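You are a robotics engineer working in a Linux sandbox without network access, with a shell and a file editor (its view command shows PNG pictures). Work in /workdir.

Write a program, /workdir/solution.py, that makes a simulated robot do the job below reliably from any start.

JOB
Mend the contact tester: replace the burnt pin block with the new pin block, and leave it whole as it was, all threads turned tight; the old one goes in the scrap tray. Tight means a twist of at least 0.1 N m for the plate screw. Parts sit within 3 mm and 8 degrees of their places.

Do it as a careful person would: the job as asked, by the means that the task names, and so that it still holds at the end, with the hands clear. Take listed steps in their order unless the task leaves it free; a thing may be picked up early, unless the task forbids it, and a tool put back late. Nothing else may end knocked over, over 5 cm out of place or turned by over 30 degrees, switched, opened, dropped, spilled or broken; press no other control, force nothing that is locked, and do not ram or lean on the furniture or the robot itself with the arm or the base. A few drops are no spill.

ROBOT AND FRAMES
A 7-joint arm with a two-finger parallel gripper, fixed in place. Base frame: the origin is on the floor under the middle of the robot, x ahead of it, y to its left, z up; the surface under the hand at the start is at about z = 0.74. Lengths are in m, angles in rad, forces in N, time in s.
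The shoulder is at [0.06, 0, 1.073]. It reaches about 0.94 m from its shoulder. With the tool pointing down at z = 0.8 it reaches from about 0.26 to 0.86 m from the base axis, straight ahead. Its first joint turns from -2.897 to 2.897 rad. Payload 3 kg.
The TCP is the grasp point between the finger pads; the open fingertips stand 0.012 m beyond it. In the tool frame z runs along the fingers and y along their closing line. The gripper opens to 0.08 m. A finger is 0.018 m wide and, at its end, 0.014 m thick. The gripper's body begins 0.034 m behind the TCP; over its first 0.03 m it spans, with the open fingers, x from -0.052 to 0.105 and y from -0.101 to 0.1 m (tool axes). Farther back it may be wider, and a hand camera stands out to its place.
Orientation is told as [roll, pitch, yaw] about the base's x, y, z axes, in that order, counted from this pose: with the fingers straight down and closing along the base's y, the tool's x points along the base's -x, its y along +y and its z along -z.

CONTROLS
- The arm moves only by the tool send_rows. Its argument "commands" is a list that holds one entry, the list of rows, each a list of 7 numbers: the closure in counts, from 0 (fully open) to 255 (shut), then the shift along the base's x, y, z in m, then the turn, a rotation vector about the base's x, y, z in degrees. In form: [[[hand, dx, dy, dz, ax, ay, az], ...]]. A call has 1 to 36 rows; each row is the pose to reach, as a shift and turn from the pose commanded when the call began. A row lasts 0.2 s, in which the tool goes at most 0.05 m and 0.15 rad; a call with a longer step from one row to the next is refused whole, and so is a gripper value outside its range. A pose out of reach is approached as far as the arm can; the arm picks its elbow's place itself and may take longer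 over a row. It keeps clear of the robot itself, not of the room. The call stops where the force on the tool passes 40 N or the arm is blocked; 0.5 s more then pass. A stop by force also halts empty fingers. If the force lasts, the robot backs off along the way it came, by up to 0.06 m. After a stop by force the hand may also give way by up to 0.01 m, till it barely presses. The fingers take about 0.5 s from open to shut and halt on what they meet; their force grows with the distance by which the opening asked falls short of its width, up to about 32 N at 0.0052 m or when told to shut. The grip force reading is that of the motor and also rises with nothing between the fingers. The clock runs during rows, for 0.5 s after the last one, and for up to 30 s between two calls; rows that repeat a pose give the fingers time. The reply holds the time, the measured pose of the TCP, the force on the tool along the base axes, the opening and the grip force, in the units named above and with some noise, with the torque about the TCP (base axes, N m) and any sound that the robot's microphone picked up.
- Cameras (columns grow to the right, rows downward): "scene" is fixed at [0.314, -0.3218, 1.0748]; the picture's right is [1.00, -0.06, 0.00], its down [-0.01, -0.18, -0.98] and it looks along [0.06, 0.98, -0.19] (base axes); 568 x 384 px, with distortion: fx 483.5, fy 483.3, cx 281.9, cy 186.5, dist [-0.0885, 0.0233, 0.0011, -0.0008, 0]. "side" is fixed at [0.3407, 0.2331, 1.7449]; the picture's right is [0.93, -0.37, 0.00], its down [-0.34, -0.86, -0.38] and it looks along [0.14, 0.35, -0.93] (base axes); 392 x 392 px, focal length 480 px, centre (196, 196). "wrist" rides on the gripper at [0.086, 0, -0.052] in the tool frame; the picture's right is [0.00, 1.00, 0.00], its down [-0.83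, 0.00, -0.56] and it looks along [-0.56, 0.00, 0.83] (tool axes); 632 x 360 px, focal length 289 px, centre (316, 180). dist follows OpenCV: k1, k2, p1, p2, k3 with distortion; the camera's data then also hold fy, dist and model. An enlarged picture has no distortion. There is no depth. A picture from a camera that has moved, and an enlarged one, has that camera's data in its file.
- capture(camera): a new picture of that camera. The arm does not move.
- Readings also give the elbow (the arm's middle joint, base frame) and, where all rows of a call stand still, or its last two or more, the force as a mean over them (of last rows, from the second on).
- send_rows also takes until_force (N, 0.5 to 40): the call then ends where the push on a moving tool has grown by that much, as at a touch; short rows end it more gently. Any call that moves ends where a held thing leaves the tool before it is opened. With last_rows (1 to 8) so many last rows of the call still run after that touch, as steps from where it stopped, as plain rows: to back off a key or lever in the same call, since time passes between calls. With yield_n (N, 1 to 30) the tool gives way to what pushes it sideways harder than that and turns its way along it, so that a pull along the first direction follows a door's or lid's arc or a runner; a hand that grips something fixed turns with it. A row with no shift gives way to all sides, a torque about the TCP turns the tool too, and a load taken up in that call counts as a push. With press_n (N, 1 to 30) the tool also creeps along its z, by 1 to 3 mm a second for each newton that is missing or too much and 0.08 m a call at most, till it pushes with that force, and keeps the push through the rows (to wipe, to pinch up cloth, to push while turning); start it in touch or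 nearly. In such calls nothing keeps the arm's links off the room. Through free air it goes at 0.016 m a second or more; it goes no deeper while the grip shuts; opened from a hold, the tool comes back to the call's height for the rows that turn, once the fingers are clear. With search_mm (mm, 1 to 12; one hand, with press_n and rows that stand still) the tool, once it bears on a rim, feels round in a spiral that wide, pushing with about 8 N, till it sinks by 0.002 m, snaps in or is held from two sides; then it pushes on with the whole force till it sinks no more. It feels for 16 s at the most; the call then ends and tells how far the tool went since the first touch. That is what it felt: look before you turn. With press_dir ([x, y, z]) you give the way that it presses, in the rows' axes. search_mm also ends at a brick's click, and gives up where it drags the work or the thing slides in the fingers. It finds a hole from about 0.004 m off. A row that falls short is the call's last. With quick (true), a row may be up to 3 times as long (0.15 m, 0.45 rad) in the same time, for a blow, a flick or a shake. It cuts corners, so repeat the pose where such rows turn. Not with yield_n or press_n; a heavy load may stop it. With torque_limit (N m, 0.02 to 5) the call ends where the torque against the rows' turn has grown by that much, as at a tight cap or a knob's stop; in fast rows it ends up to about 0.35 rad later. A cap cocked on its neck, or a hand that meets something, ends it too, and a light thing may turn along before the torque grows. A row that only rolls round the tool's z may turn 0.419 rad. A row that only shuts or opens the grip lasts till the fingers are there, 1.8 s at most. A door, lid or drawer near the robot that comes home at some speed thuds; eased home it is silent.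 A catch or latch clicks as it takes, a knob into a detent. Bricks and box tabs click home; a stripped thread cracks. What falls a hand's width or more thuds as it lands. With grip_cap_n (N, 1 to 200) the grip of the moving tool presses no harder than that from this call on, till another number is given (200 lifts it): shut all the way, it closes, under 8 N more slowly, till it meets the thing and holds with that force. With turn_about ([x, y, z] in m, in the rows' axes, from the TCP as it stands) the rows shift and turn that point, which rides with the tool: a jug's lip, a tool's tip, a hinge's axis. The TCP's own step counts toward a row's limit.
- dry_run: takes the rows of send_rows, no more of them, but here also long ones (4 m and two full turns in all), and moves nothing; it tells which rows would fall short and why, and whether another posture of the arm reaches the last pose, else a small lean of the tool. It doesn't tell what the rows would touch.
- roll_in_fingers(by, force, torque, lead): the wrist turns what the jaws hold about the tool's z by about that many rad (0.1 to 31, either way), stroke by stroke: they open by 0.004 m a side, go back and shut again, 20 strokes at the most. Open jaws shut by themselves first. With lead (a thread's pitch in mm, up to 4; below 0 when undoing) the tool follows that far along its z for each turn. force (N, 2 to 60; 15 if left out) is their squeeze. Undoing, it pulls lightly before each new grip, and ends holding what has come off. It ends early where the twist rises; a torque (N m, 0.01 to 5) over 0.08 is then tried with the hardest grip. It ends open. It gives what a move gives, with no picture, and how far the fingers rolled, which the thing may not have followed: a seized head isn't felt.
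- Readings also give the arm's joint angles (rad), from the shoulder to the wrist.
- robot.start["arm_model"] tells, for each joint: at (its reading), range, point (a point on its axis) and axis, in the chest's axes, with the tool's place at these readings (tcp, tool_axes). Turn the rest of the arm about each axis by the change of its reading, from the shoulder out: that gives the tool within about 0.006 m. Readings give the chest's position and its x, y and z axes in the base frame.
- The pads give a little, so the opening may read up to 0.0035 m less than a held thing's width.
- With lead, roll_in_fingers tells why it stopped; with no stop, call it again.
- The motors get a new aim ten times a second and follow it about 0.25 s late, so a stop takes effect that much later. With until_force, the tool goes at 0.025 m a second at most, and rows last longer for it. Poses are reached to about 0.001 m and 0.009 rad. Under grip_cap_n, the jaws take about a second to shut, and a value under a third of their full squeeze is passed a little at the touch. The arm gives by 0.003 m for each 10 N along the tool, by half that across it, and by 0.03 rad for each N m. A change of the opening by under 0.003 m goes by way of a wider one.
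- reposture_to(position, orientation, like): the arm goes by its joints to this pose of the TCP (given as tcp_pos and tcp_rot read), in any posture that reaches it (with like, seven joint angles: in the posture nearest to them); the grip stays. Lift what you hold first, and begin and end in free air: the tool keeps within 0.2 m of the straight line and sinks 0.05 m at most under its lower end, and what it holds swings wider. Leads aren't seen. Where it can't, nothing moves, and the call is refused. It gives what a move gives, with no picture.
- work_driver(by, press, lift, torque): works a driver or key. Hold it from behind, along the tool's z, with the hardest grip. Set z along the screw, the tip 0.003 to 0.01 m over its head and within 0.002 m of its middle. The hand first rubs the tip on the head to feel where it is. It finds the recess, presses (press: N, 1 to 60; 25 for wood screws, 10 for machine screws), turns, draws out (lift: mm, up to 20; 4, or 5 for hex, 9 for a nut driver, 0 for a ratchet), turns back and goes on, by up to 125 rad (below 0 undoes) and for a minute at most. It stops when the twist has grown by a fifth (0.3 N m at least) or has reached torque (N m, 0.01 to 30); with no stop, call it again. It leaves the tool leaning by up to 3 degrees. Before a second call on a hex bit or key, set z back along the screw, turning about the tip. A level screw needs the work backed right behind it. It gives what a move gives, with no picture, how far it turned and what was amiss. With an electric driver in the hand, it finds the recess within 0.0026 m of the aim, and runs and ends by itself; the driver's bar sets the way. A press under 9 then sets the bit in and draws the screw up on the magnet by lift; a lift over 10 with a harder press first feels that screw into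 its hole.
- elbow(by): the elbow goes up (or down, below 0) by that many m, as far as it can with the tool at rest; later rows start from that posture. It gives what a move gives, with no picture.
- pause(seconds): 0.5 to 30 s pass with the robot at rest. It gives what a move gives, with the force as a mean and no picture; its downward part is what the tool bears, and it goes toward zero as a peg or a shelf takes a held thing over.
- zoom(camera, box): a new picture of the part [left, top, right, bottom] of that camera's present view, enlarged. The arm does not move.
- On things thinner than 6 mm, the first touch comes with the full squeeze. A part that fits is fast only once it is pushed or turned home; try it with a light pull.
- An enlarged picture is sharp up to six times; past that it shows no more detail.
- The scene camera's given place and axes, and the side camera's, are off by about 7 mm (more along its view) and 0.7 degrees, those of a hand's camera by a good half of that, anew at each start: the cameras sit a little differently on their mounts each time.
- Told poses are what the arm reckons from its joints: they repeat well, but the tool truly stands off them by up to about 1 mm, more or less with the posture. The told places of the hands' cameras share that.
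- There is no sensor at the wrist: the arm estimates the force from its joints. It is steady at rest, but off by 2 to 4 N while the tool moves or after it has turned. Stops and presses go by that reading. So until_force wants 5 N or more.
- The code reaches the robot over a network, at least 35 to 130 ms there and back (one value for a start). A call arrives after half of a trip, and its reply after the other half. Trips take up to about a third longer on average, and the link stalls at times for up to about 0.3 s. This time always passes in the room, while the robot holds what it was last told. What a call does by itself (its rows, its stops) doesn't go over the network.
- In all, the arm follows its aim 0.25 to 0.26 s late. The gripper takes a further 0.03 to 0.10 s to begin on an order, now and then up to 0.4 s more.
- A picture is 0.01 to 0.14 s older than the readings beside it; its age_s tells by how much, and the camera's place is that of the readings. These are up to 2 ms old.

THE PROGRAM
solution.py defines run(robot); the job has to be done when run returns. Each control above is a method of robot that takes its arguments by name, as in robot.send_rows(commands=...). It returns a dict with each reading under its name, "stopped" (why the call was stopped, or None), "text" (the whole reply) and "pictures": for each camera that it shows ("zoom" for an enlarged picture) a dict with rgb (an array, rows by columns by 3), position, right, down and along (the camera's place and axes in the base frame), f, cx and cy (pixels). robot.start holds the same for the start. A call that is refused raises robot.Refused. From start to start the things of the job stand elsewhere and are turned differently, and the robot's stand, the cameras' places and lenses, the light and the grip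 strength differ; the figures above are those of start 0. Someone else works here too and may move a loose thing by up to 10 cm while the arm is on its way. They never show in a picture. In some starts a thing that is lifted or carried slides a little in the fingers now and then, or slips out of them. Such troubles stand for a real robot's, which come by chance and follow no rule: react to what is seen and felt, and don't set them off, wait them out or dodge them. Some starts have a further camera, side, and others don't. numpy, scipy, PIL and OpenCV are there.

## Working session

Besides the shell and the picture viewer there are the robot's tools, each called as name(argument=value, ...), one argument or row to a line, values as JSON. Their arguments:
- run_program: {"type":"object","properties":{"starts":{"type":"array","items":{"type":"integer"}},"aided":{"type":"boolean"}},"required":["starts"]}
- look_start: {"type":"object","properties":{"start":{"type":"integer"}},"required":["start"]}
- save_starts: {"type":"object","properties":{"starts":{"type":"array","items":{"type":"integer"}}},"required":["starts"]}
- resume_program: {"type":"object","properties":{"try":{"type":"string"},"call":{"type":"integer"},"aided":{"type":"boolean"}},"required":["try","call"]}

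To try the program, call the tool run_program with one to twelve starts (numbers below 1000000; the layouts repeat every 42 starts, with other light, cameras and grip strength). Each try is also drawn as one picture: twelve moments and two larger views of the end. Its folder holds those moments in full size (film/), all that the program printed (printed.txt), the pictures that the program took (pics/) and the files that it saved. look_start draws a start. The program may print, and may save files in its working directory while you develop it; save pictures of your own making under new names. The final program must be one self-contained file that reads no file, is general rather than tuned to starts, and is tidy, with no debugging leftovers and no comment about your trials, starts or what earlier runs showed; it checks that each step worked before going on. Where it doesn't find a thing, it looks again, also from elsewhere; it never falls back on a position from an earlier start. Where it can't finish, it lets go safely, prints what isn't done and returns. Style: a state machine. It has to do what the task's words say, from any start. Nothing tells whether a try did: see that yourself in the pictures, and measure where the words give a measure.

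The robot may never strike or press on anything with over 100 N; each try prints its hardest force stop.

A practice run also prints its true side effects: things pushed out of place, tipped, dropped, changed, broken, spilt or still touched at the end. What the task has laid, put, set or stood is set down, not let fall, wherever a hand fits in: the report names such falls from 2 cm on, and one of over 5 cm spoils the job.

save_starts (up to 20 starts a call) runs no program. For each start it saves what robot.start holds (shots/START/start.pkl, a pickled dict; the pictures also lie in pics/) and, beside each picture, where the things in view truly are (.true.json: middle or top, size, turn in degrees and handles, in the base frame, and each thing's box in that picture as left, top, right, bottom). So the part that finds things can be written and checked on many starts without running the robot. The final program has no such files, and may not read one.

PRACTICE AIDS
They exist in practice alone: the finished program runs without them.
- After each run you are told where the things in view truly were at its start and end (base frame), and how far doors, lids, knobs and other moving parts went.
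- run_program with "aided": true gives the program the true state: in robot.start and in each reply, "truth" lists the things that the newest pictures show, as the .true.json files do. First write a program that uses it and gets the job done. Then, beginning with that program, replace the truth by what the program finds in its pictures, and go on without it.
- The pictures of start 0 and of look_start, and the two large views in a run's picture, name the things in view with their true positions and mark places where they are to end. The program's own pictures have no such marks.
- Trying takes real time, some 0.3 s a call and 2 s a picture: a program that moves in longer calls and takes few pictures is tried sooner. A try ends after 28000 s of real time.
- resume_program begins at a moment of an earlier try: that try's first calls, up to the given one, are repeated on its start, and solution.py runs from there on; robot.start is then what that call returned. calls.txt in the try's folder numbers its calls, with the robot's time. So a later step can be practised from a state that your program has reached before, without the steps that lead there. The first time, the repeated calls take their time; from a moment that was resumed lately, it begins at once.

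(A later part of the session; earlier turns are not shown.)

```bash
cd /workdir && cat src/50_scene.py src/60_pilot.py
```

```text
# ---------------------------------------------------------------- the scene

LIKELY, SURE = 0.3, 0.52
ON_TABLE = slack(4, 4, yaw=5)
Fit = namedtuple("Fit", "support pose")
NO_FIT = Fit(0.0, None)


def best_of(fits):
    return max([NO_FIT, *fits], key=lambda entry: entry.support)


class Scene:
    """Where the things are, as the pictures tell it."""

    def __init__(self):
        self.base = Thing("tester", BASE)
        self.nest = Thing("nest plate", NEST, "blue", 360, NEST_GRASPS)
        self.keeper = Thing("keeper plate", KEEPER, None, 360, KEEPER_GRASPS)
        self.spacers = [Thing(f"{which} spacer", SPACER, "gold", 1, SPACER_GRASPS, (UPRIGHT, ON_END))
                        for which in ("first", "second")]
        self.burnt, self.fresh = (Thing(f"{which} pin block", BLOCK, None, 180, BLOCK_GRASPS,
                                        (UPRIGHT, ON_SIDE, ON_END), mark=PINS) for which in ("burnt", "new"))
        self.tray = Thing("scrap tray", TRAY, "red", 180, core=(0, 0, 12))
        self.driver = Thing("electric driver", DRIVER, "red", 90, DRIVER_GRASPS, (ON_SIDE, UPRIGHT))
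        self.rack = Thing("driver rack", RACK, "brown")
        self.stand = Thing("screw stand", STAND, period=180)
        self.leaflet = Thing("leaflet", LEAFLET, rests=[turn(x=60.5 * DEG)], core=(0, 30, 0))
        self.things = [self.base, self.nest, self.keeper, *self.spacers, self.burnt, self.fresh,
                       self.tray, self.driver, self.rack, self.stand, self.leaflet]
        self.seats = {part: shift(x * MM, 0, z * MM) for part, x, z in [
            (self.nest, 0, NEST_Z), (self.keeper, 0, KEEPER_Z),
            (self.spacers[0], POST_X, SPACER_Z), (self.spacers[1], -POST_X, SPACER_Z),
            (self.burnt, POCKET_X, POCKET_Z), (self.fresh, POCKET_X, POCKET_Z)]}

    def set_tester(self, pose):
        self.base.pose = pose
        for part in (self.nest, self.keeper, *self.spacers, self.burnt):
            part.pose = pose @ self.seats[part]

    @property
    def bench(self):
        """A frame at the tester's foot, with x leading away from the robot."""
        outward = bearing_of(place_of(self.base.pose))
        return flat(*place_of(self.base.pose), outward + wrap(yaw_of(self.base.pose) + 90 * DEG - outward, np.pi))

    def bodies(self, *but):
        return [(thing.shape, thing.pose) for thing in self.things if thing.pose is not None and thing not in but]

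    def room(self, points, *but):
        """How far each point is from the table or the nearest thing, up to 0.05 m."""
        room = np.minimum(points[:, 2] - TABLE, 0.05)
        low, high = points.min(0) - 0.05, points.max(0) + 0.05
        for shape, pose in self.bodies(*but):
            corners = apply(pose, shape.corners)
            if (corners.min(0) < high).all() and (corners.max(0) > low).all():
                local = apply(inv(pose), points)
                near = np.flatnonzero(((local > shape.low - 0.05) & (local < shape.high + 0.05)).all(1))
                if len(near):
                    room[near] = np.minimum(room[near], shape.distance(local[near]))
        return room

    def clutter(self, view, *but):
        """The pixels near edges that no known thing accounts for."""
        known = view.covered([*self.bodies(*but), (view.fingers, view.tool)], 4 * MM)
        stray = view.edges & (view.gradient[0] > 2.5 + 3 * view.grain) & ~known
        rows, columns = np.nonzero(stray)
        places = apply(inv(self.bench), view.cast(np.column_stack([columns, rows]), TABLE))
        stray[rows, columns] = (np.abs(places[:, :2]) < [0.36, 0.5]).all(1)
        return cv2.dilate(stray.astype(np.uint8), np.ones((7, 7), np.uint8)) > 0

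    def best_fit(self, view, thing, poses, offsets, step, freedom, pivot=None):
        """The best fit among some poses, each tried at offsets that lie a step apart."""
        screens, fits = self.bodies(thing), []
        for pose in view.search(thing.shape, poses, offsets, step, screens)[:4]:
            reach = 3 + step * view.focal / norm(apply(pose, thing.core) - place_of(view.pose))
            pose = fit([view], thing.shape, pose, freedom, screens, pivot, np.geomspace(reach, 2, 4))
            fits.append(Fit(view.support(thing.shape, pose, screens), pose))
        return best_of(fits)

    def find(self, view, thing, freedom=ON_TABLE):
        """Looks for a thing all over a picture. Gives the likely fits, the best first."""
        if thing.colour:
            mask = view.coloured(thing.colour) & ~view.covered(self.lookalikes(thing), 3 * MM)
            mask = cv2.morphologyEx(mask.astype(np.uint8), cv2.MORPH_CLOSE, np.ones((7, 7), np.uint8))
        else:
            mask = self.clutter(view, thing)
        patches = sorted(blobs(mask, 40), key=lambda patch: -(view.crispness[view.index(patch)] ** 2).sum())
        fits = []
        for patch, rest in product(patches[:5], thing.rests):
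            core = apply(rest, thing.core)
            radius = norm((apply(rest, thing.shape.corners) - core)[:, :2]).max()
            places = view.cast(patch, TABLE + core[2])
            middle, half = (places.max(0) + places.min(0)) / 2, np.ptp(places, axis=0)[:2] / 2
            if not 0.2 * radius < norm(half) < 0.1 + 2 * radius:
                continue
            step = np.clip(radius / 12, 2 * MM, 10 * MM)
            yaws = np.arange(0, thing.period if tilt_of(rest) < DEG else 2 * np.pi, 7.5 * DEG)
            poses = [flat(*middle, yaw) @ shift(*-core) @ rest for yaw in yaws]
            offsets = grid(*(0.5 * radius + np.maximum(half - 0.7 * radius, 0)), step)
            fits.append(self.best_fit(view, thing, poses, offsets, step, freedom))
        fits = [entry for entry in fits if entry.support > LIKELY and self.is_possible(thing, entry.pose)]
        return sorted(fits, key=lambda entry: -entry.support)

    def gaps(self, thing, pose):
        """How far from the other things each point of a thing would be."""
        points = apply(pose, thing.shape.skin(8 * MM))
        return np.min([np.ones(len(points)), *(shape.distance(apply(inv(at), points))
                                               for shape, at in self.bodies(thing))], axis=0)

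    def is_possible(self, thing, pose):
        lowest = apply(pose, thing.shape.skin(8 * MM))[:, 2].min()
        return (self.gaps(thing, pose) < -1.5 * MM).mean() < 0.1 and lowest > TABLE - 12 * MM

    def lookalikes(self, thing):
        """The known things that may show the same colour as this one."""
        return [(other.shape, other.pose) for other in self.things if other is not thing and other.pose is not None
                and (other.colour == thing.colour or other in (self.leaflet, self.rack) and thing.colour != "red")]

    def refind(self, view, thing, pose):
        """Looks for a thing near a pose, at the same height and lean."""
        round_ = thing.period <= DEG and tilt_of(pose) < 10 * DEG
        poses = [swung(pose, apply(pose, thing.core), yaw) for yaw in spread(0 if round_ else 9 * DEG, 3 * DEG)]
        return self.best_fit(view, thing, poses, grid(9 * MM, 9 * MM, 1.5 * MM), 1.5 * MM,
                             slack(4, 4) if round_ else ON_TABLE)

    def joint_fit(self, views, thing, pose, reaches=(8, 6, 4, 3, 2)):
        """Fits a thing to several pictures at once, free to move every way."""
        screens = self.bodies(thing)
        pose = fit(views, thing.shape, pose, slack(3, 3, 3, 6, 6, 6), screens, shift(*apply(pose, thing.core)), reaches)
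        return Fit(np.mean(sorted(view.support(thing.shape, pose, screens) for view in views)[-2:]), pose)

    def right_way_round(self, views, thing, pose):
        """Of the poses that look much alike, the fit that the details bear out; upright if in doubt."""
        def merit(found):
            screens = [*self.bodies(thing), (thing.shape, found.pose)]
            detail = np.mean([view.support(thing.mark, found.pose, screens) for view in views]) if thing.mark else 0
            return found.support + detail + self.is_possible(thing, found.pose) + 0.08 * found.pose[2, 2]

        found = self.joint_fit(views, thing, pose, (16, 12, 8, 6, 4, 3, 2))
        return max([found, *(self.joint_fit(views, thing, other) for other in thing.reversals(found.pose))], key=merit)


class Hunt:
    """Looks for a fallen thing in any pose, by breeding guesses that match several pictures."""

    def __init__(self, scene, views, thing):
        self.scene, self.views, self.thing = scene, views, thing
        self.random = np.random.default_rng(0)
        self.rims = self.random.permutation(thing.shape.rims)[:110]
        self.inside = thing.core + self.random.uniform(-0.35, 0.35, (12, 3)) * np.diff(thing.shape.hulls[0])[::2]
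        self.distances = [view.distance_to(view.edges & ~view.traced(scene.bodies(thing))) for view in views]
        self.tones = [view.coloured(thing.colour) & ~view.covered(scene.lookalikes(thing), 0)
                      for view in views] if thing.colour else None

    def score(self, turns, places, leeway):
        point, tangent, one, two, radius = np.split(self.rims, [3, 6, 9, 12], axis=1)
        matrices, total = turns.as_matrix(), 0.0
        backs = matrices.transpose(0, 2, 1)
        points = (point + radius * unit(one + two) - self.thing.core) @ backs + places[:, None]
        ahead = points + MM * tangent @ backs
        for number, view in enumerate(self.views):
            sight = place_of(view.pose) - places
            local = (sight[:, None] @ matrices)[:, 0]
            pixels = view.project(points)
            along = view.project(ahead) - pixels
            faces = (local @ one.T > 0).astype(int) + (local @ two.T > 0)
            weight = (faces == 1) + 0.5 * (faces == 2) * (radius[:, 0] < 1.5 * MM)
            distance = self.distances[number][(direction_of(along[..., ::-1] * [-1, 1]), *view.index(pixels))]
            near = np.clip(1 - distance / (1.5 + leeway * view.focal / norm(sight))[:, None], 0, 1)
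            total += (near * weight * view.shows(pixels)).sum(1) / (weight.sum(1) + 1)
            if self.tones:
                inside = (self.inside - self.thing.core) @ backs + places[:, None]
                total += 0.3 * self.tones[number][view.index(view.project(inside))].mean(1)
        return total

    def guesses(self, centre, span, count):
        """Poses about a centre in which the thing would lie on something."""
        thing, random = self.thing, self.random
        places = [*centre[:2], TABLE] + random.uniform([-span, -span, 0], [span, span, 0.07 + thing.shape.radius],
                                                       (count, 3))
        room = self.scene.room(places, thing)
        places = places[(room > 0) & (room < 0.7 * thing.shape.radius)]
        rests = np.array(thing.rests)[random.integers(len(thing.rests), size=len(places)), :3, :3]
        turned = Rotation.from_rotvec(random.uniform(-np.pi, np.pi, places.shape) * [0, 0, 1])
        leaning = Rotation.from_rotvec(random.laplace(0, 10 * DEG, places.shape))
        return leaning * turned * Rotation.from_matrix(rests), places

    def run(self, centre, span):
        size = self.thing.shape.radius
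        leeways = np.geomspace(3 * MM + size / 6, MM, 10)
        turns, places = self.guesses(centre, span, 60000)
        scores = np.concatenate([self.score(turns[some], places[some], leeways[0])
                                 for some in np.array_split(np.arange(len(places)), 10)])
        for leeway, count in zip(leeways, np.geomspace(1000, 25, len(leeways)).astype(int)):
            brood = 6000 // count
            parents = np.repeat(np.argsort(-scores)[:count], brood)
            steps = self.random.normal(0, leeway / 2, (len(parents), 6)) * self.random.uniform(0, 1, (len(parents), 1))
            steps[::brood] = 0
            turns, places = Rotation.from_rotvec(2 * steps[:, 3:] / size) * turns[parents], places[parents] + steps[:, :3]
            scores = self.score(turns, places, leeway)
            best = scores.reshape(-1, brood).argmax(1) + np.arange(0, len(parents), brood)
            turns, places, scores = turns[best], places[best], scores[best]
        poses = [shift(*places[best]) @ turn(*turns[best].as_rotvec()) @ shift(*-self.thing.core)
                 for best in np.argsort(-scores)[:10]]
        fits = [self.scene.joint_fit(self.views, self.thing, pose) for pose in poses]
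        return best_of(found for found in fits if self.scene.is_possible(self.thing, found.pose))


# ---------------------------------------------------------------- keeping clear

HOVER = 0.06
# Each is the play between the open fingers and a thing, the room round the fingers (mm), and a cost.
PLAYS = ((14 * MM, 5, 0.0), (8 * MM, 2.5, 0.6), (5 * MM, 0.5, 1.8))


class Pilot:
    """Chooses hand poses and ways between them that are in reach and touch nothing."""

    MARGIN = 12 * MM

    def __init__(self, scene, arm):
        self.scene, self.arm = scene, arm

    def clearance(self, pose, opening, room, *but):
        points, need = hand_spheres(round(opening / MM), room)
        return (self.scene.room(apply(pose, points), *but) - need).min()

    def leeway(self, pose, opening):
        """The clearance of the hand together with what it holds."""
        held = self.arm.held
        least = self.clearance(pose, opening, 1, held)
        if held:
            least = min(least, self.scene.room(apply(pose @ self.arm.hold, held.shape.skin(6 * MM)), held).min())
        return least

    def can_lower(self, pose, opening, room, *but):
        """Whether the hand can come straight down to a pose."""
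        return (all(in_reach(raised(pose, height), 2 * MM) for height in (0, HOVER))
                and all(self.clearance(raised(pose, HOVER * share), opening, room, *but) > -0.5 * MM
                        for share in (0, 0.3, 0.6, 1)))

    @staticmethod
    def strain(pose):
        """The cost of a hand pose: a turned wrist counts a little, a stretched arm more."""
        twist = hand_yaw(pose) - bearing_of(place_of(pose))
        return 0.12 * abs(twist - 15 * DEG) + sum(0.3 * (not in_reach(pose, spare * MM)) for spare in (8, 16))

    def release_cost(self, thing, pose, width):
        for play, room, cost in PLAYS:
            if self.can_lower(pose, width + play, room, thing):
                return cost / 2 + self.strain(pose), width + play
        return np.inf, None

    def choose_goal(self, thing, grasp, width, goals):
        """The cost, the index and the opening to let go with, for the best of the goals."""
        best = np.inf, None, None
        for index, (cost, goal) in enumerate(goals):
            if cost + self.strain(goal @ grasp) < best[0]:
                extra, opening = self.release_cost(thing, goal @ grasp, width)
                if cost + extra < best[0]:
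                    best = cost + extra, index, opening
        return best

    def choose_grasp(self, thing, goals):
        """The grasp, its width and the opening to come with that best serve one of the goals."""
        options = [(cost + extra + self.strain(thing.pose @ grasp), grasp, width, play, room)
                   for (cost, grasp, width), (play, room, extra) in product(thing.grasps, PLAYS)
                   if tilt_of(thing.pose @ grasp @ DOWN) < 50 * DEG]
        least, best = np.inf, None
        for cost, grasp, width, play, room in sorted(options, key=lambda option: option[0]):
            if cost + min(extra for extra, _ in goals) >= least:
                break
            pose = thing.pose @ grasp
            if self.can_lower(pose, width + play, room) and self.clearance(pose, width + 4 * MM, 0, thing) > 0:
                cost += self.choose_goal(thing, grasp, width, goals)[0]
                if cost < least:
                    least, best = cost, (grasp, width, width + play)
        if best is None:
            raise Setback(f"there is no way to take hold of the {thing.name}")
        return best

    def passable(self, waypoints, opening):
        """Whether a route is clear; near its ends it may be as tight as they are."""
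        ends = [(place_of(end), self.leeway(end, opening) - 1.5 * MM) for end in (waypoints[0], waypoints[-1])]
        poses = []
        for start, end in zip(waypoints, waypoints[1:]):
            count = steps_between(start, end, 12 * MM, 6 * DEG)
            poses += between(start, end, np.arange(1, count + 1) / count)
        return all(map(in_reach, poses[2:])) and all(
            self.leeway(pose, opening) > min(self.MARGIN, *(leeway + 0.1 * norm((place_of(pose) - place)[:2])
                                                            for place, leeway in ends))
            for pose in poses)

    def travel(self, goal, gap=None):
        """Goes to a pose by the shortest clear route; an empty hand arrives opened to the gap."""
        arm = self.arm
        if gap is not None:
            arm.gap = min(arm.gap, gap)
        opening = arm.opening if arm.held else arm.gap
        if arm.miss(goal) > 2 * MM:
            route = next((route for route in self.routes(goal) if self.passable([arm.pose, *route], opening)), None)
            if route is None or self.leeway(goal, opening) < -0.5 * MM:
                raise Setback("there is no clear way for the hand")
            arm.follow(route, 0.1 if arm.held else 0.18)
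        if gap is not None and gap > arm.gap:
            arm.grip(gap)

    def routes(self, goal):
        yield [goal]
        start = self.arm.pose
        for height, back in sorted(product((0, 0.025, 0.05, 0.09, 0.14, 0.2, 0.27), (0, 0.04, 0.1, 0.2)), key=sum):
            top = max(start[2, 3], goal[2, 3]) + height
            corners = [drawn_in(raised(end, top - end[2, 3]), back) for end in (start, goal)
                       if back or top > end[2, 3]]
            yield [*corners, goal]

    def vantage(self, pose, opening):
        """A pose to look from: the one given, drawn in and raised as far as it needs."""
        for back, height in sorted(product(np.arange(0, 0.2, 0.015), np.arange(0, 0.2, 0.03)), key=sum):
            moved = drawn_in(raised(pose, height), back)
            if in_reach(moved, 8 * MM) and self.leeway(moved, opening) > self.MARGIN:
                return moved
        raise Setback("there is no place to look from")
```

```bash
cd /workdir && cat src/65_lookout.py src/70_handler.py
```

```text
# ---------------------------------------------------------------- looking for things

NARROW = 2 * MM
# Places to look from, in the bench's frame: x, y, z, the yaw and the pitch, and the fingers' gap.
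FRONT = (-0.2, 0, 0.43, 0, 10, WIDEST)
BACK = (-0.14, 0, 0.43, 0, 30, NARROW)
OVERVIEWS = (BACK, FRONT, (0, -0.1, 0.38, 90, 25, NARROW), (-0.16, 0.25, 0.38, 0, 22, NARROW),
             (-0.18, -0.25, 0.4, 0, 22, NARROW), (0, 0.12, 0.38, -75, 25, NARROW))


class Lookout:
    """Takes the camera to where it can see what is needed."""

    def __init__(self, scene, arm, eye, pilot):
        self.scene, self.arm, self.eye, self.pilot = scene, arm, eye, pilot

    def go(self, pose, gap):
        held = self.arm.held
        self.pilot.travel(self.pilot.vantage(pose, self.arm.opening if held else gap), None if held else gap)

    def overview(self, x, y, z, yaw, pitch, gap):
        self.go(self.scene.bench @ camera_pose((x, y, z), yaw * DEG, pitch * DEG), gap)
        return self.eye.wide()

    def face(self, place, yaw, pitch, distance):
        """Points the camera at a place."""
        pose = camera_pose(place, yaw, pitch)
        sight = camera_pose(place, yaw, pitch - 4 * DEG) @ CAMERA
        self.go(shift(*-distance * sight[:3, 2]) @ pose, WIDEST)

    def confirm(self, thing, pose):
        """Takes a close look at where a thing should be. Tells whether it is there."""
        view = self.eye.close(thing.box(20 * MM, pose))
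        found = self.scene.refind(view, thing, pose)
        if found.support > SURE:
            thing.pose = found.pose
        return found.support > SURE

    def views_round(self, place, span, distance):
        """Pictures of a place from three sides."""
        views = []
        for yaw in (-50 * DEG, 30 * DEG, 120 * DEG):
            self.face(place, yaw_of(self.scene.bench) + yaw, 32 * DEG, distance)
            views.append(self.eye.close(place + np.array(list(product((-span, span), repeat=3))) * [1, 1, 0.5]))
        return views

    def measure(self, thing, pose):
        """Measures a loose part's pose in full, starting from a guess. Tells whether it is there."""
        size = thing.shape.radius
        views = self.views_round(apply(pose, thing.core), size + 10 * MM, 0.15 + size)
        support, pose = self.scene.right_way_round(views, thing, pose)
        if support < SURE or not self.scene.is_possible(thing, pose):
            return False
        thing.pose = pose @ turn(z=np.arctan2(-pose[2, 0], pose[2, 1])) if thing.period <= DEG else pose
        return True

    def hunt(self, thing):
        centre, span = np.array([*thing.last_place[:2], TABLE + 0.04]), 0.1 + thing.shape.radius / 2
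        found = Hunt(self.scene, self.views_round(centre, span, 0.3), thing).run(centre, span)
        return found.support > LIKELY and self.measure(thing, found.pose)

    def spot(self, thing, view):
        for found in self.scene.find(view, thing)[:3]:
            if self.confirm(thing, found.pose) and (not thing.grasps or self.measure(thing, thing.pose)):
                return True
            thing.pose = None
        return False

    def search(self, thing):
        """Looks for a thing round its last place or from here, then from one place after another."""
        thing.lose()
        near = self.hunt(thing) if thing.grasps and thing.last_place is not None else self.spot(thing, self.eye.wide())
        if not (near or any(self.spot(thing, self.overview(*place)) for place in OVERVIEWS)):
            raise Setback(f"the {thing.name} is not to be seen")

    def still_there(self, thing):
        """Locates a thing anew. Tells whether it was about where it was thought to be."""
        before = thing.pose
        if before is None or not self.confirm(thing, before):
            self.search(thing)
        if before is None:
            return False
        turned = yaw_of(inv(before) @ thing.pose)
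        alike = thing.pose @ turn(z=wrap(turned, thing.period) - turned)
        if norm(thing.box(0, alike) - thing.box(0, before)).max() > 8 * MM:
            return False
        thing.pose = alike
        return True

    def check_hold(self):
        """Measures how the held thing sits in the fingers."""
        arm, thing = self.arm, self.arm.held
        view = self.eye.close(thing.box(12 * MM))
        freedom, screens = slack(1, 0.2, 1, 0.2, 1.5, 0.2), self.scene.bodies(thing)
        near = fit([view], thing.shape, thing.pose, freedom, screens, arm.pose)
        pitches = spread(21 * DEG, np.clip(2 * MM / thing.shape.radius, DEG, 3 * DEG))
        offsets = grid(12 * MM, 12 * MM, MM)[:, [0, 2, 1]] @ arm.pose[:3, :3].T
        found = best_of([Fit(view.support(thing.shape, near, screens) + 0.06, near), self.scene.best_fit(
            view, thing, [arm.pose @ turn(y=pitch) @ arm.hold for pitch in pitches], offsets, MM, freedom, arm.pose)])
        if found.support > LIKELY:
            arm.hold, thing.pose = inv(arm.pose) @ found.pose, found.pose

    def free_spots(self, thing):
        """Goals on bare table, near where the thing is now."""
        scene = self.scene
        view = self.overview(*FRONT)
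        taken = scene.clutter(view) | (norm(chroma(view.rgb) - view.tint) > 0.15)
        ground = grid(*(thing.shape.high[:2] + 25 * MM), 4 * MM)
        places = apply(scene.bench, grid(0.08, 0.3, 0.02) - [0.19, 0, 0])
        spots = []
        for place in sorted(places, key=lambda place: norm(place - place_of(thing.pose))):
            pose = flat(*place[:2], TABLE, yaw_of(scene.base.pose))
            pixels = view.project(apply(pose, ground))
            if view.shows(pixels).all() and not taken[view.index(pixels)].any() and scene.gaps(thing, pose).min() > 0.045:
                spots.append(pose)
                if len(spots) == 4:
                    break
        if not spots:
            raise Setback(f"there is no free place for the {thing.name}")
        yaws = np.arange(0, 2 * np.pi, np.pi if thing.shape.radius > 0.05 else np.pi / 4)
        return [(0.05 * rank + 3 * tilt_of(rest), spot @ turn(z=yaw) @ rest)
                for rest, (rank, spot), yaw in product(thing.rests, enumerate(spots), yaws)]

    def screw_lift(self, side):
        """How far a screw's head stands above the nest plate."""
        scene = self.scene
        seat = scene.base.pose @ shift(side * POST_X * MM, 0, SCREW_Z * MM)
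        screw = Thing("plate screw", SCREW, period=1)
        for yaw in (0, 30 * DEG):
            self.face(place_of(seat), yaw_of(scene.bench) + yaw, 60 * DEG, 0.16)
            view = self.eye.close(screw.box(15 * MM, seat))
            offsets = np.outer(np.arange(-1, 9, 0.25), [0, 0, MM])
            found = scene.best_fit(view, screw, [seat], offsets, 0.25 * MM, slack(0.15, 0.15, 1))
            if found.support > LIKELY:
                return found.pose[2, 3] - seat[2, 3]
        raise Setback("a plate screw is not to be seen")


# ---------------------------------------------------------------- picking and placing

class Handler:
    """Takes things up and sets them down. Goals are (cost, pose) pairs; the cheapest is preferred."""

    def __init__(self, scene, arm, pilot, lookout):
        self.scene, self.arm, self.pilot, self.lookout = scene, arm, pilot, lookout
        self.width = None

    def take(self, thing, goals):
        """Picks a thing up in a way that suits one of the goals."""
        if thing.pose is None:
            self.lookout.search(thing)
        for _ in range(4):
            grasp, width, opening = self.pilot.choose_grasp(thing, goals)
            self.pilot.travel(raised(thing.pose @ grasp, HOVER), opening)
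            if self.lookout.still_there(thing):
                self.close_on(thing, grasp, width, opening)
                self.lift(HOVER, level=tilt_of(thing.pose) < 25 * DEG)
                return
        raise Setback(f"the {thing.name} does not stay in one place")

    def close_on(self, thing, grasp, width, opening):
        arm, target = self.arm, thing.pose @ grasp
        self.pilot.travel(raised(target, HOVER), opening)
        if not arm.feel(target) and arm.miss(target) > 2.5 * MM:
            raise Setback(f"the fingers met something on their way to the {thing.name}")
        arm.grip(width - 7 * MM)
        if not width - 4 * MM < arm.opening < width + 2 * MM:
            arm.grip(opening)
            raise Setback(f"the fingers did not close on the {thing.name}")
        error = inv(arm.pose) @ target
        arm.held, self.width = thing, width
        arm.hold = shift(error[0, 3], 0, error[2, 3]) @ turn(y=rotvec(error)[1]) @ inv(grasp)

    def lift(self, height, level=False):
        """Lifts the hand; on the way it can set the held thing level."""
        arm, top = self.arm, raised(self.arm.aim, height)
        if level:
            even = flat(*place_of(top @ arm.hold), yaw_of(arm.held.pose)) @ inv(arm.hold)
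            top = even if in_reach(even) else top
        if not (arm.feel(between(arm.aim, top, [min(1, 3 * MM / height)])[0], 12) and arm.feel(top, 12, creep=0)):
            raise Setback("something holds the hand down")

    def bring(self, site, goals):
        """Carries the held thing to over one of the goals, which are given in the site's frame."""
        arm = self.arm
        for _ in range(4):
            frame = np.eye(4) if site is None else site.pose
            _, index, opening = self.pilot.choose_goal(arm.held, inv(arm.hold), self.width,
                                                       [(cost, frame @ goal) for cost, goal in goals])
            if index is None:
                raise Setback(f"the hand cannot bring the {arm.held.name} to its place")
            self.pilot.travel(raised(frame @ goals[index][1] @ inv(arm.hold), HOVER))
            if site in (None, self.scene.base):
                return frame @ goals[index][1], opening
            if self.lookout.still_there(site):
                return site.pose @ goals[index][1], opening
        raise Setback(f"the {site.name} does not stay in one place")

    def lower(self, goal, depth):
        """Lowers the held thing to a goal; over the last depth it slides onto or into something."""
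        arm = self.arm
        for x, y in [(0, 0), (1.5, 0), (-1.5, 0), (0, 1.5), (0, -1.5)]:
            self.lookout.check_hold()
            hand = goal @ inv(arm.hold)
            hand = shift(*apply(turn(z=hand_yaw(hand)), [x * MM, y * MM, 0])) @ hand
            above = raised(hand, depth + 4 * MM)
            self.pilot.travel(raised(hand, max(arm.pose[2, 3], above[2, 3]) - hand[2, 3]))
            if arm.feel(above, creep=0):
                arm.settle(above)
                arm.feel(raised(hand, -1.5 * MM), 8, creep=depth + 8 * MM)
                if arm.held.pose[2, 3] - goal[2, 3] < (1.8 if depth else 3) * MM:
                    return
            self.lift(max(above[2, 3] - arm.pose[2, 3], 0) + 6 * MM)
        raise Setback(f"the {arm.held.name} does not go down to its place")

    def let_go(self, opening):
        self.arm.held = None
        self.arm.grip(opening)
        self.lift(HOVER)

    def move(self, thing, site, goals, depth=0.0):
        """Moves a thing to one of the goals and sees that it lies there."""
        if site is not None and site.pose is None:
            self.lookout.search(site)
        if self.arm.held is not thing:
            self.take(thing, [(cost, goal if site is None else site.pose @ goal) for cost, goal in goals])
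        goal, opening = self.bring(site, goals)
        self.lower(goal, depth)
        self.let_go(opening)
        thing.pose = goal
        if not self.lookout.still_there(thing):
            raise Setback(f"the {thing.name} is not where it was set down")
```

```bash
cd /workdir && cat src/80_driver.py src/90_job.py
```

```text
# ---------------------------------------------------------------- the electric driver

class Screwdriver:
    """Works the electric driver, which runs while it is pressed down.

    A bar through its nose sets the way it turns: with the red end pushed in it undoes, with the
    green end pushed in it drives in. The green end points along the driver's x.
    """

    TOUCH, RUN = 5, 12
    TIGHT = 0.2
    RECESS = 2.6 * MM
    DEPTH = (RACK_TOP - RACK_FLOOR) * MM

    def __init__(self, scene, arm, eye, pilot, lookout, handler):
        self.scene, self.arm, self.eye = scene, arm, eye
        self.pilot, self.lookout, self.handler = pilot, lookout, handler
        self.thing = scene.driver
        self.bar_out = self.first_yaw = None

    def upright(self, yaw):
        return flat(*apply(self.scene.rack.pose, (0, 0, RACK_FLOOR * MM)), yaw)

    def outward(self):
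        """The yaw, square to the rack, at which the red end faces the robot."""
        rack = self.scene.rack.pose
        return bearing_of(place_of(rack)) + wrap(yaw_of(rack) - bearing_of(place_of(rack)), np.pi / 2)

    def locate(self):
        """Measures how the driver stands in its rack, and which end of its bar stands out."""
        scene, thing, views = self.scene, self.thing, []
        for yaw in (30 * DEG, -30 * DEG):
            self.lookout.face(apply(thing.pose, (0, 0, 0.125)), self.outward() + yaw, 58 * DEG, 0.25)
            views.append(self.eye.wide())
        rack = best_of(scene.refind(view, scene.rack, scene.rack.pose) for view in views)
        if rack.support < SURE:
            raise Setback("the driver rack is not where it was")
        scene.rack.pose = fit(views, RACK, rack.pose, ON_TABLE, scene.bodies(scene.rack))
        pivot = shift(*apply(scene.rack.pose, (0, 0, 0.04)))
        freedom = slack(1.5, 1.5, 0.3, 2, 2, 4)
        poses = [pivot @ turn(*lean) @ inv(pivot) @ self.upright(yaw_of(thing.pose))
                 for lean in grid(5 * DEG, 5 * DEG, DEG)]
        found = scene.best_fit(views[-1], thing, poses, np.zeros((1, 3)), 3 * MM, freedom, pivot)
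        if found.support < SURE:
            thing.lose()
            raise Setback("the electric driver is not in its rack")
        thing.pose = fit(views, DRIVER, found.pose, freedom, scene.bodies(thing), pivot, (12, 8, 5, 3, 2))
        self.read_bar(views)
        if self.first_yaw is None:
            self.first_yaw = yaw_of(thing.pose)

    def read_bar(self, views):
        thing = self.thing
        away = thing.pose @ turn(z=np.pi / 2 * round(wrap(self.outward() - yaw_of(thing.pose)) / (np.pi / 2)))
        self.bar_out = None
        if abs(wrap(yaw_of(away) - self.outward())) > 15 * DEG:
            return
        inner, outer = (np.median([chroma(view.rgb[view.index(view.project(apply(away, (-x * MM, y * MM, BAR_Z * MM))))])
                                   for view, y in product(views, (-1, 0, 1))], axis=0)[0] - self.eye.tint[0]
                        for x in (BAR_IN - 1, BAR_OUT - 1))
        if -0.35 < inner < 0.6:
            thing.pose = away @ turn(z=np.pi / 2)
        else:
            near, far = ("red", "green") if inner > 0 else ("green", "red")
            thing.pose = away if near == "red" else away @ turn(z=np.pi)
            self.bar_out = near if outer / inner > 0.65 else far

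    def in_rack(self, yaw):
        """Goals in the rack; the nearer to the yaw, the cheaper."""
        return [(8 * abs(short), self.upright(yaw + short)) for short in sorted(spread(np.pi, 7.5 * DEG), key=abs)]

    def grip(self, goals):
        grasp, width, opening = self.pilot.choose_grasp(self.thing, goals)
        self.handler.close_on(self.thing, grasp, width, opening + 10 * MM)

    def choose(self, goals):
        index = self.pilot.choose_goal(self.thing, inv(self.arm.hold), self.handler.width, goals)[1]
        if index is None:
            raise Setback("the hand cannot bring the electric driver to its place")
        return goals[index][1]

    def set_down(self, yaw):
        """With the shaft in the rack, turns the driver toward a yaw as far as it can and lets go."""
        arm, goal = self.arm, self.choose(self.in_rack(yaw))
        for pose in (self.upright(yaw_of(self.thing.pose)), goal):
            if not arm.feel(raised(pose, 6 * MM) @ inv(arm.hold), 12, creep=0):
                raise Setback("the electric driver catches in its rack")
        arm.feel(raised(goal, -0.5 * MM) @ inv(arm.hold), 8, creep=7 * MM)
        self.handler.let_go(WIDEST)

    def turn_to(self, yaw):
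        """Turns the driver in its rack, in as many strokes as the arm's reach calls for."""
        self.put_back(yaw)
        for _ in range(8):
            self.locate()
            if abs(wrap(yaw_of(self.thing.pose) - yaw)) < 9 * DEG:
                return
            self.grip(self.in_rack(yaw))
            self.set_down(yaw)
        raise Setback("the electric driver does not stay turned in its rack")

    def push_in(self, colour):
        """Pushes one end of the bar in with the shut fingers."""
        for reach in (31, 29, 29, None):
            self.turn_to(self.outward() + (colour == "green") * np.pi)
            if self.bar_out not in (colour, None):
                return
            if reach is None:
                raise Setback(f"the {colour} end of the driver's bar does not go in")
            yaw = yaw_of(self.thing.pose) + (colour == "green") * np.pi
            frame = self.upright(yaw)
            _, y, z = apply(inv(frame) @ self.thing.pose, (0, 0, (BAR_Z - 1) * MM))
            away, near, home = (frame @ hand_pose((-x * MM, y, z), 0, 55 * DEG) for x in (75, 56, reach))
            self.pilot.travel(away, 0.0)
            self.arm.settle(near)
            self.arm.feel(home, 8, creep=12 * MM)
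            self.arm.follow([away], 0.05)

    def over_screw(self, side):
        """Goals with the tip on the head of a tight screw."""
        head = apply(self.scene.base.pose, (side * POST_X * MM, 0, (SCREW_Z + SCREW_HEAD) * MM))
        return [(0.0, flat(*head, yaw)) for yaw in self.outward() + spread(np.pi, 15 * DEG)]

    def take(self, colour):
        """Takes the driver out of its rack, with that end of its bar pushed in."""
        if self.arm.held is not self.thing:
            self.push_in(colour)
            self.grip([(0.0, raised(self.thing.pose, 0.02))])
        if self.in_hole():
            start = raised(self.upright(yaw_of(self.thing.pose)), 6 * MM)
            if not self.arm.feel(start @ inv(self.arm.hold), 12):
                raise Setback("the electric driver catches in its rack")
            self.handler.lift(self.DEPTH + 8 * MM)

    def in_hole(self):
        tip = apply(inv(self.scene.rack.pose), place_of(self.thing.pose))
        return norm(tip[:2]) < 10 * MM and tip[2] < (RACK_TOP - 10) * MM and tilt_of(self.thing.pose) < 12 * DEG

    def put_back(self, yaw):
        """Stands the driver in its rack, wherever it is now."""
        arm, thing = self.arm, self.thing
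        if thing.pose is None:
            self.lookout.search(thing)
        if not self.in_hole():
            goals = [(0.0, raised(goal, 0.02)) for _, goal in self.in_rack(yaw)]
            if arm.held is not thing:
                self.handler.take(thing, goals)
            goal = self.choose(goals)
            self.pilot.travel(raised(goal, HOVER) @ inv(arm.hold))
            self.handler.lower(raised(goal, self.DEPTH - 0.035), 0.015)
        if arm.held is thing:
            self.set_down(yaw)

    def engage(self, side, attempt):
        """Sets the bit on a screw; later attempts try round the first. Gives the tight head's top."""
        arm = self.arm
        x, y = [(0, 0), (2, 0), (-2, 0), (0, 1.5), (0, -1.5), (4, 0), (-4, 0)][attempt % 7]
        goal = self.choose(self.over_screw(side)) @ shift(x * MM, y * MM)
        self.pilot.travel(raised(goal, 0.025) @ inv(arm.hold))
        self.lookout.check_hold()
        arm.settle(raised(goal, (SCREW_TRAVEL + 4) * MM) @ inv(arm.hold))
        return goal

    def tip_height(self, goal):
        """How far the screw's head stands up, if the bit is in its recess."""
        return self.thing.pose[2, 3] - goal[2, 3] + self.RECESS

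    def undo(self, side, attempt):
        arm, goal = self.arm, self.engage(side, attempt)
        arm.feel(raised(goal, 1 * MM) @ inv(arm.hold), 8, creep=10 * MM)
        arm.press(self.TOUCH, 6)
        heights = [self.tip_height(goal)]
        while len(heights) < 12 and (len(heights) < 3 or abs(heights[-1] - heights[-2]) > 0.15 * MM):
            arm.press(self.RUN, 5)
            heights.append(self.tip_height(goal))
        self.handler.lift(6 * MM)
        arm.follow([drawn_in(raised(arm.pose, 2 * MM), 12 * MM)], 0.02)
        self.handler.lift(15 * MM)
        if heights[-1] < (SCREW_TRAVEL - 2) * MM:
            raise Setback("the screw did not come up")

    def tighten(self, side, attempt):
        arm, goal = self.arm, self.engage(side, attempt)
        arm.feel(raised(goal, (SCREW_TRAVEL + 1) * MM) @ inv(arm.hold), 8, creep=10 * MM)
        arm.press(self.TOUCH, 6)
        for _ in range(40):
            if not arm.press(self.RUN, 2):
                break
        height = self.tip_height(goal)
        self.handler.lift(25 * MM)
        if height > 2.5 * MM:
            raise Setback("the screw did not go down")


# ---------------------------------------------------------------- the job

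class State(Enum):
    """The job's states, in their order. Each is run by the method of Job that bears its name."""

    FIND_TESTER = "find the tester"
    MAP_TABLE = "find the tools and the tray"
    CALIBRATE = "measure the tester closely"
    FIND_NEW_BLOCK = "find the new pin block"
    UNDO_SCREWS = "undo the plate screws"
    STOW_DRIVER = "stand the driver in its rack"
    CHECK_LOOSE = "see that the screws are loose"
    SET_TO_DRIVE = "set the driver to drive in"
    TAKE_APART = "take off the nest plate, the spacers and the keeper plate"
    SCRAP_BURNT_BLOCK = "put the burnt pin block in the scrap tray"
    PUT_TOGETHER = "fit the new pin block, the keeper plate, the spacers and the nest plate"
    TIGHTEN_SCREWS = "tighten the plate screws"
    RETURN_DRIVER = "put the driver back as it stood"
    INSPECT = "inspect the work"
    DONE = "done"


class Job:
    """The state machine. A state gives the next one; after a setback it is entered again."""

    TRIES = 6
    SIDES = (1, -1)

    def __init__(self, robot):
        self.robot = robot
        self.scene = scene = Scene()
        self.arm = arm = Arm(robot)
        self.eye = Eye(robot, arm)
        self.pilot = Pilot(scene, arm)
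        self.lookout = Lookout(scene, arm, self.eye, self.pilot)
        self.handler = Handler(scene, arm, self.pilot, self.lookout)
        self.driver = Screwdriver(scene, arm, self.eye, self.pilot, self.lookout, self.handler)
        self.views = []
        self.setbacks = 0
        self.to_undo, self.to_tighten = list(self.SIDES), list(self.SIDES)
        self.to_remove = [scene.nest, *scene.spacers, scene.keeper]
        self.to_fit = [scene.fresh, scene.keeper, *scene.spacers, scene.nest]

    def run(self):
        state = State.FIND_TESTER
        while state is not State.DONE and self.setbacks < self.TRIES:
            try:
                if self.setbacks:
                    self.back_off()
                state, self.setbacks = getattr(self, state.name.lower())(), 0
            except (Setback, self.robot.Refused) as trouble:
                print(f"Trying to {state.value}: {trouble}.")
                self.setbacks += 1
        if state is State.DONE:
            print("The contact tester is mended.")
        else:
            self.give_up(state)

    def back_off(self):
        if self.pilot.leeway(self.arm.pose, self.arm.opening) < 3 * MM:
            self.arm.feel(raised(self.arm.pose, HOVER), 12, creep=0)

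    def give_up(self, state):
        states = list(State)
        print("Not done:", "; ".join(left.value for left in states[states.index(state):-1]) + ".")

    def align(self, view, reaches):
        """Fits the tester and the camera's mount to all the pictures so far."""
        self.views.append(view)
        self.scene.set_tester(fit(self.views, WHOLE_TESTER, self.scene.base.pose, slack(20, 20, 3, 0, 0, 5),
                                  reaches=reaches, mount=slack(5, 5, 5, 0.6, 0.6, 0.6)))
        self.eye.mount = inv(view.told) @ view.pose

    # The states

    def find_tester(self):
        tester = Thing("tester", WHOLE_TESTER, "blue", core=(0, 0, SCREW_Z))
        for bearing in np.array([45, 0, 90, -45, -90]) * DEG + self.setbacks * 8 * DEG:
            place = SHOULDER + [0.45 * np.cos(bearing), 0.45 * np.sin(bearing), 0.11]
            self.lookout.go(camera_pose(place, bearing, 28 * DEG), WIDEST)
            view = self.eye.wide()
            found = best_of(self.scene.find(view, tester, slack(10, 10, 8, 0, 0, 6)))
            if found.support > SURE:
                self.scene.set_tester(found.pose)
                self.views = [view]
                return State.MAP_TABLE
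        raise Setback("the tester is not to be seen")

    def map_table(self):
        scene = self.scene
        front = self.lookout.overview(*FRONT)
        self.align(front, (12, 8, 5, 3, 2))
        bare = front.project(apply(scene.bench, grid(0.1, 0.3, 0.02) - [0.2, 0, 0]))
        self.eye.tint = chroma(np.median(front.rgb[front.index(bare)], axis=0))
        for place in OVERVIEWS:
            view = self.lookout.overview(*place)
            self.align(view, (12, 8, 5, 3, 2))
            if scene.rack.pose is None:
                scene.rack.pose = best_of(scene.find(view, Thing("rack", FULL_RACK, "red", core=(0, 0, 172)))).pose
            if scene.rack.pose is not None:
                scene.driver.pose = self.driver.upright(self.driver.outward())
                for thing in (scene.tray, scene.leaflet, scene.stand):
                    if thing.pose is None:
                        thing.pose = best_of(scene.find(view, thing)).pose
                if scene.leaflet.pose is not None:
                    break
        if scene.rack.pose is None:
            raise Setback("the electric driver is not to be seen")
        return State.CALIBRATE

    def calibrate(self):
        scene = self.scene
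        for yaw, pitch, distance in [(0, 59, 0.19), (-50, 34, 0.18), (0, 34, 0.16), (90, 15, 0.18), (125, 34, 0.19)]:
            middle = apply(scene.base.pose, (0, 0, POST_TOP * MM))
            self.lookout.face(middle, yaw_of(scene.bench) + yaw * DEG, pitch * DEG, distance)
            self.align(self.eye.close(scene.nest.box(10 * MM)), (24, 16, 10, 6, 3, 2))
        if np.median([view.support(WHOLE_TESTER, scene.base.pose, ()) for view in self.views]) < SURE:
            raise Setback("the pictures of the tester do not agree")
        return State.FIND_NEW_BLOCK

    def find_new_block(self):
        scene = self.scene
        view = self.lookout.overview(*BACK)
        for thing in (scene.rack, scene.leaflet, scene.stand):
            found = NO_FIT if thing.pose is None else scene.refind(view, thing, thing.pose)
            if found.support > LIKELY:
                thing.pose = found.pose
        scene.driver.pose = self.driver.upright(self.driver.outward())
        self.lookout.still_there(scene.tray)
        self.lookout.search(scene.fresh)
        return State.UNDO_SCREWS

    def undo_screws(self):
        self.driver.take("red")
        self.driver.undo(self.to_undo[0], self.setbacks)
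        self.to_undo.pop(0)
        return State.UNDO_SCREWS if self.to_undo else State.STOW_DRIVER

    def stow_driver(self):
        self.driver.put_back(self.driver.outward() + np.pi)
        return State.CHECK_LOOSE

    def check_loose(self):
        self.to_undo = [side for side in self.SIDES if self.lookout.screw_lift(side) < (SCREW_TRAVEL - 1.5) * MM]
        return State.UNDO_SCREWS if self.to_undo else State.SET_TO_DRIVE

    def set_to_drive(self):
        self.driver.push_in("green")
        return State.TAKE_APART

    def take_apart(self):
        part = self.to_remove[0]
        if part.pose is None:
            self.lookout.search(part)
        self.handler.move(part, None, self.lookout.free_spots(part))
        self.to_remove.pop(0)
        return State.TAKE_APART if self.to_remove else State.SCRAP_BURNT_BLOCK

    def scrap_burnt_block(self):
        goals = [(0.0, flat(0, 0, TRAY_FLOOR * MM, yaw * DEG)) for yaw in range(0, 360, 30)]
        self.handler.move(self.scene.burnt, self.scene.tray, goals)
        return State.PUT_TOGETHER

    def put_together(self):
        scene, part = self.scene, self.to_fit[0]
        seat = scene.seats[part]
        ways_up = [seat, part.reversals(seat)[0]] if part in scene.spacers else [seat]
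        goals = [(0.0, way @ turn(z=yaw)) for way in ways_up
                 for yaw in np.arange(0, 359 * DEG, max(part.period, 45 * DEG))]
        depth = 6 * MM if part is scene.fresh else (POST_TOP + 6 * (part is scene.nest)) * MM - seat[2, 3]
        self.handler.move(part, scene.base, goals, depth)
        self.to_fit.pop(0)
        return State.PUT_TOGETHER if self.to_fit else State.TIGHTEN_SCREWS

    def tighten_screws(self):
        self.driver.take("green")
        self.driver.tighten(self.to_tighten[0], self.setbacks)
        self.to_tighten.pop(0)
        return State.TIGHTEN_SCREWS if self.to_tighten else State.RETURN_DRIVER

    def return_driver(self):
        self.driver.turn_to(self.driver.first_yaw)
        return State.INSPECT

    def inspect(self):
        self.to_tighten = [side for side in self.SIDES if self.lookout.screw_lift(side) > 1.5 * MM]
        if self.to_tighten:
            return State.TIGHTEN_SCREWS
        self.lookout.overview(*BACK)
        return State.DONE


def run(robot):
    Job(robot).run()
```

```bash
cd /workdir; cat dev/wrap.py; cat L M build.sh; ls; ls dev
```

```text
# ======== dev wrapper
import time, pickle, traceback, os
np.set_printoptions(precision=1, suppress=True, linewidth=250)
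_L = open('log.txt', 'w'); _J = [None]; _N = [0]; _T = [0]; _C = [0]; _TR = [None]
def _log(*a): print('%6.1f' % _T[0], *a, file=_L, flush=True)
def _rel(p):
    b = _J[0].scene.base.pose if _J[0] else None
    return p if b is None else inv(b) @ p
def _p(p):
    if p is None: return 'None'
    q = _rel(p); y = yaw_of(q); return '%s y%.1f l%s' % (place_of(q) / MM, y / DEG, rotvec(q @ turn(z=-y))[:2] / DEG)
def _wrap(cls, name):
    def deco(f):
        old = getattr(cls, name); setattr(cls, name, lambda s, *a, **k: f(old, s, *a, **k))
    return deco
@_wrap(Arm, 'read')
def _(old, s, r):
    old(s, r); _T[0] = r['time_s']
    _log('   ', _p(s.pose @ DOWN), 'F', s.force, 'T%.2f o%.1f' % (s.twist, s.opening / MM), r.get('heard') or '', (s.stopped or '')[:150])
@_wrap(Arm, 'send')
def _(old, s, poses, **k):
    _log('  >', _p(poses[-1] @ DOWN), len(poses), k or '', 'gap%.0f' % (s.gap / MM))
    if _T[0] > LIMIT: raise SystemError('too long')
    return old(s, poses, **k)
class _R:
    def __init__(s, r): s.r = r
    def __getattr__(s, n): return getattr(s.r, n)
    def capture(s, **k): r = s.r.capture(**k); _TR[0] = r.get('truth'); return r
    def zoom(s, **k): r = s.r.zoom(**k); _TR[0] = r.get('truth'); return r
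@_wrap(Eye, 'develop')
def _(old, s, pic):
    v = old(s, pic); _N[0] += 1; v.n = _N[0]; sc = _J[0].scene
    pickle.dump(dict(picture=pic, mount=s.mount, tint=s.tint, opening=s.arm.opening, truth=_TR[0], hold=s.arm.hold, held=s.arm.held and s.arm.held.name,
                     poses={t.name: t.pose for t in sc.things}), open('v%03d.pkl' % v.n, 'wb'))
    _log('PIC', v.n, 'f%.0f' % v.focal, 'bias', (place_of(s.arm.pose) - place_of(s.arm.told)) / MM); return v
@_wrap(Scene, 'best_fit')
def _(old, s, v, th, *a, **k):
    f = old(s, v, th, *a, **k); _log('FIT', v.n, th.name, '%.2f' % f.support, _p(f.pose)); return f
@_wrap(Lookout, 'check_hold')
def _(old, s, *a):
    h = s.arm.hold; r = old(s, *a); d = s.arm.hold @ inv(h)
    _log('HOLD', s.arm.held.name, place_of(d) / MM, rotvec(d) / DEG, 'origin', (place_of(s.arm.hold) - place_of(h)) / MM); return r
def _trace(cls, name, show=lambda s, r: r):
    @_wrap(cls, name)
    def _(old, s, *a, **k):
        t = time.process_time(); r = old(s, *a, **k); _log(name.upper(), show(s, r), 'cpu%.1f' % (time.process_time() - t)); return r
_trace(Lookout, 'screw_lift')
_trace(Screwdriver, 'locate', lambda s, r: (_p(s.thing.pose), s.bar_out, _p(s.scene.rack.pose)))
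_trace(Screwdriver, 'tip_height', lambda s, r: ('%.2f' % (r / MM), _p(s.thing.pose), s.arm.twist))
_trace(Pilot, 'choose_grasp', lambda s, r: (place_of(r[0]) / MM, yaw_of(r[0] @ DOWN) // DEG, tilt_of(r[0] @ DOWN) // DEG, r[1:]))
_trace(Handler, 'lower', lambda s, r: (s.arm.held.name, _p(s.arm.held.pose)))
for _s in list(State)[:-1]: _trace(Job, _s.name.lower(), lambda s, r: '=> STATE ' + r.name)
_si = Setback.__init__
def _init(s, *a): _log('SETBACK', *a); _si(s, *a)
Setback.__init__ = _init
LIMIT = 2500
def run(robot):
    t = time.time(); _J[0] = j = Job(_R(robot))
    try: j.run()
    except Exception: print(traceback.format_exc()[-900:])
    print('sim %.0f real %.0f cpu %.0f pics %d' % (_T[0], time.time() - t, time.process_time(), _N[0]))
_trace(Hunt, 'run', lambda s, r: ('HUNT %.2f' % r.support, _p(r.pose)))
_trace(Scene, 'right_way_round', lambda s, r: ('%.2f' % r.support, _p(r.pose)))
#!/bin/bash
# L 017_4 [pattern] : event lines of a run's log
grep -E '^ *[0-9.]+ [A-Z]' /workdir/runs/${1/_/_start}/log.txt | grep -v PIC | grep -E "${2:-.}" | sed -E 's/ +/ /g; s/np.float64//g; s/ cpu0.*//' | cut -c1-150
#!/bin/bash
# M 017_4 t0 t1 : all lines in a time range
awk -v a=$2 -v b=$3 '$1>=a && $1<=b' /workdir/runs/${1/_/_start}/log.txt | grep -E "${4:-.}" | sed -E 's/ +/ /g; s/np.float64//g; s/ cpu0.*//; s/stopped in row ([0-9]+): the force on the tool changed.*/TOUCH\1/; s/until_force/uf/' | cut -c1-150
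#!/bin/bash
cd /workdir; cat src/*.py > solution.py; [ "$1" = final ] || cat dev/wrap.py $1 >> solution.py
cd /tmp && python -c "exec(open('/workdir/solution.py').read())" && echo built
L
M
build.sh
dev
mont.py
pics
runs
shots
solution.py
src
start0
summ.py
cal.pkl
collect1.py
ed.py
lib.py
m1.py
m2.py
m3.py
m4.py
meas.py
p2.pkl
p4.pkl
show.py
t1.py
t2.py
t3.py
t4.py
t5.py
t6.py
t7.py
t8.py
t9.py
wrap.py
x1.py
xlib.py
```

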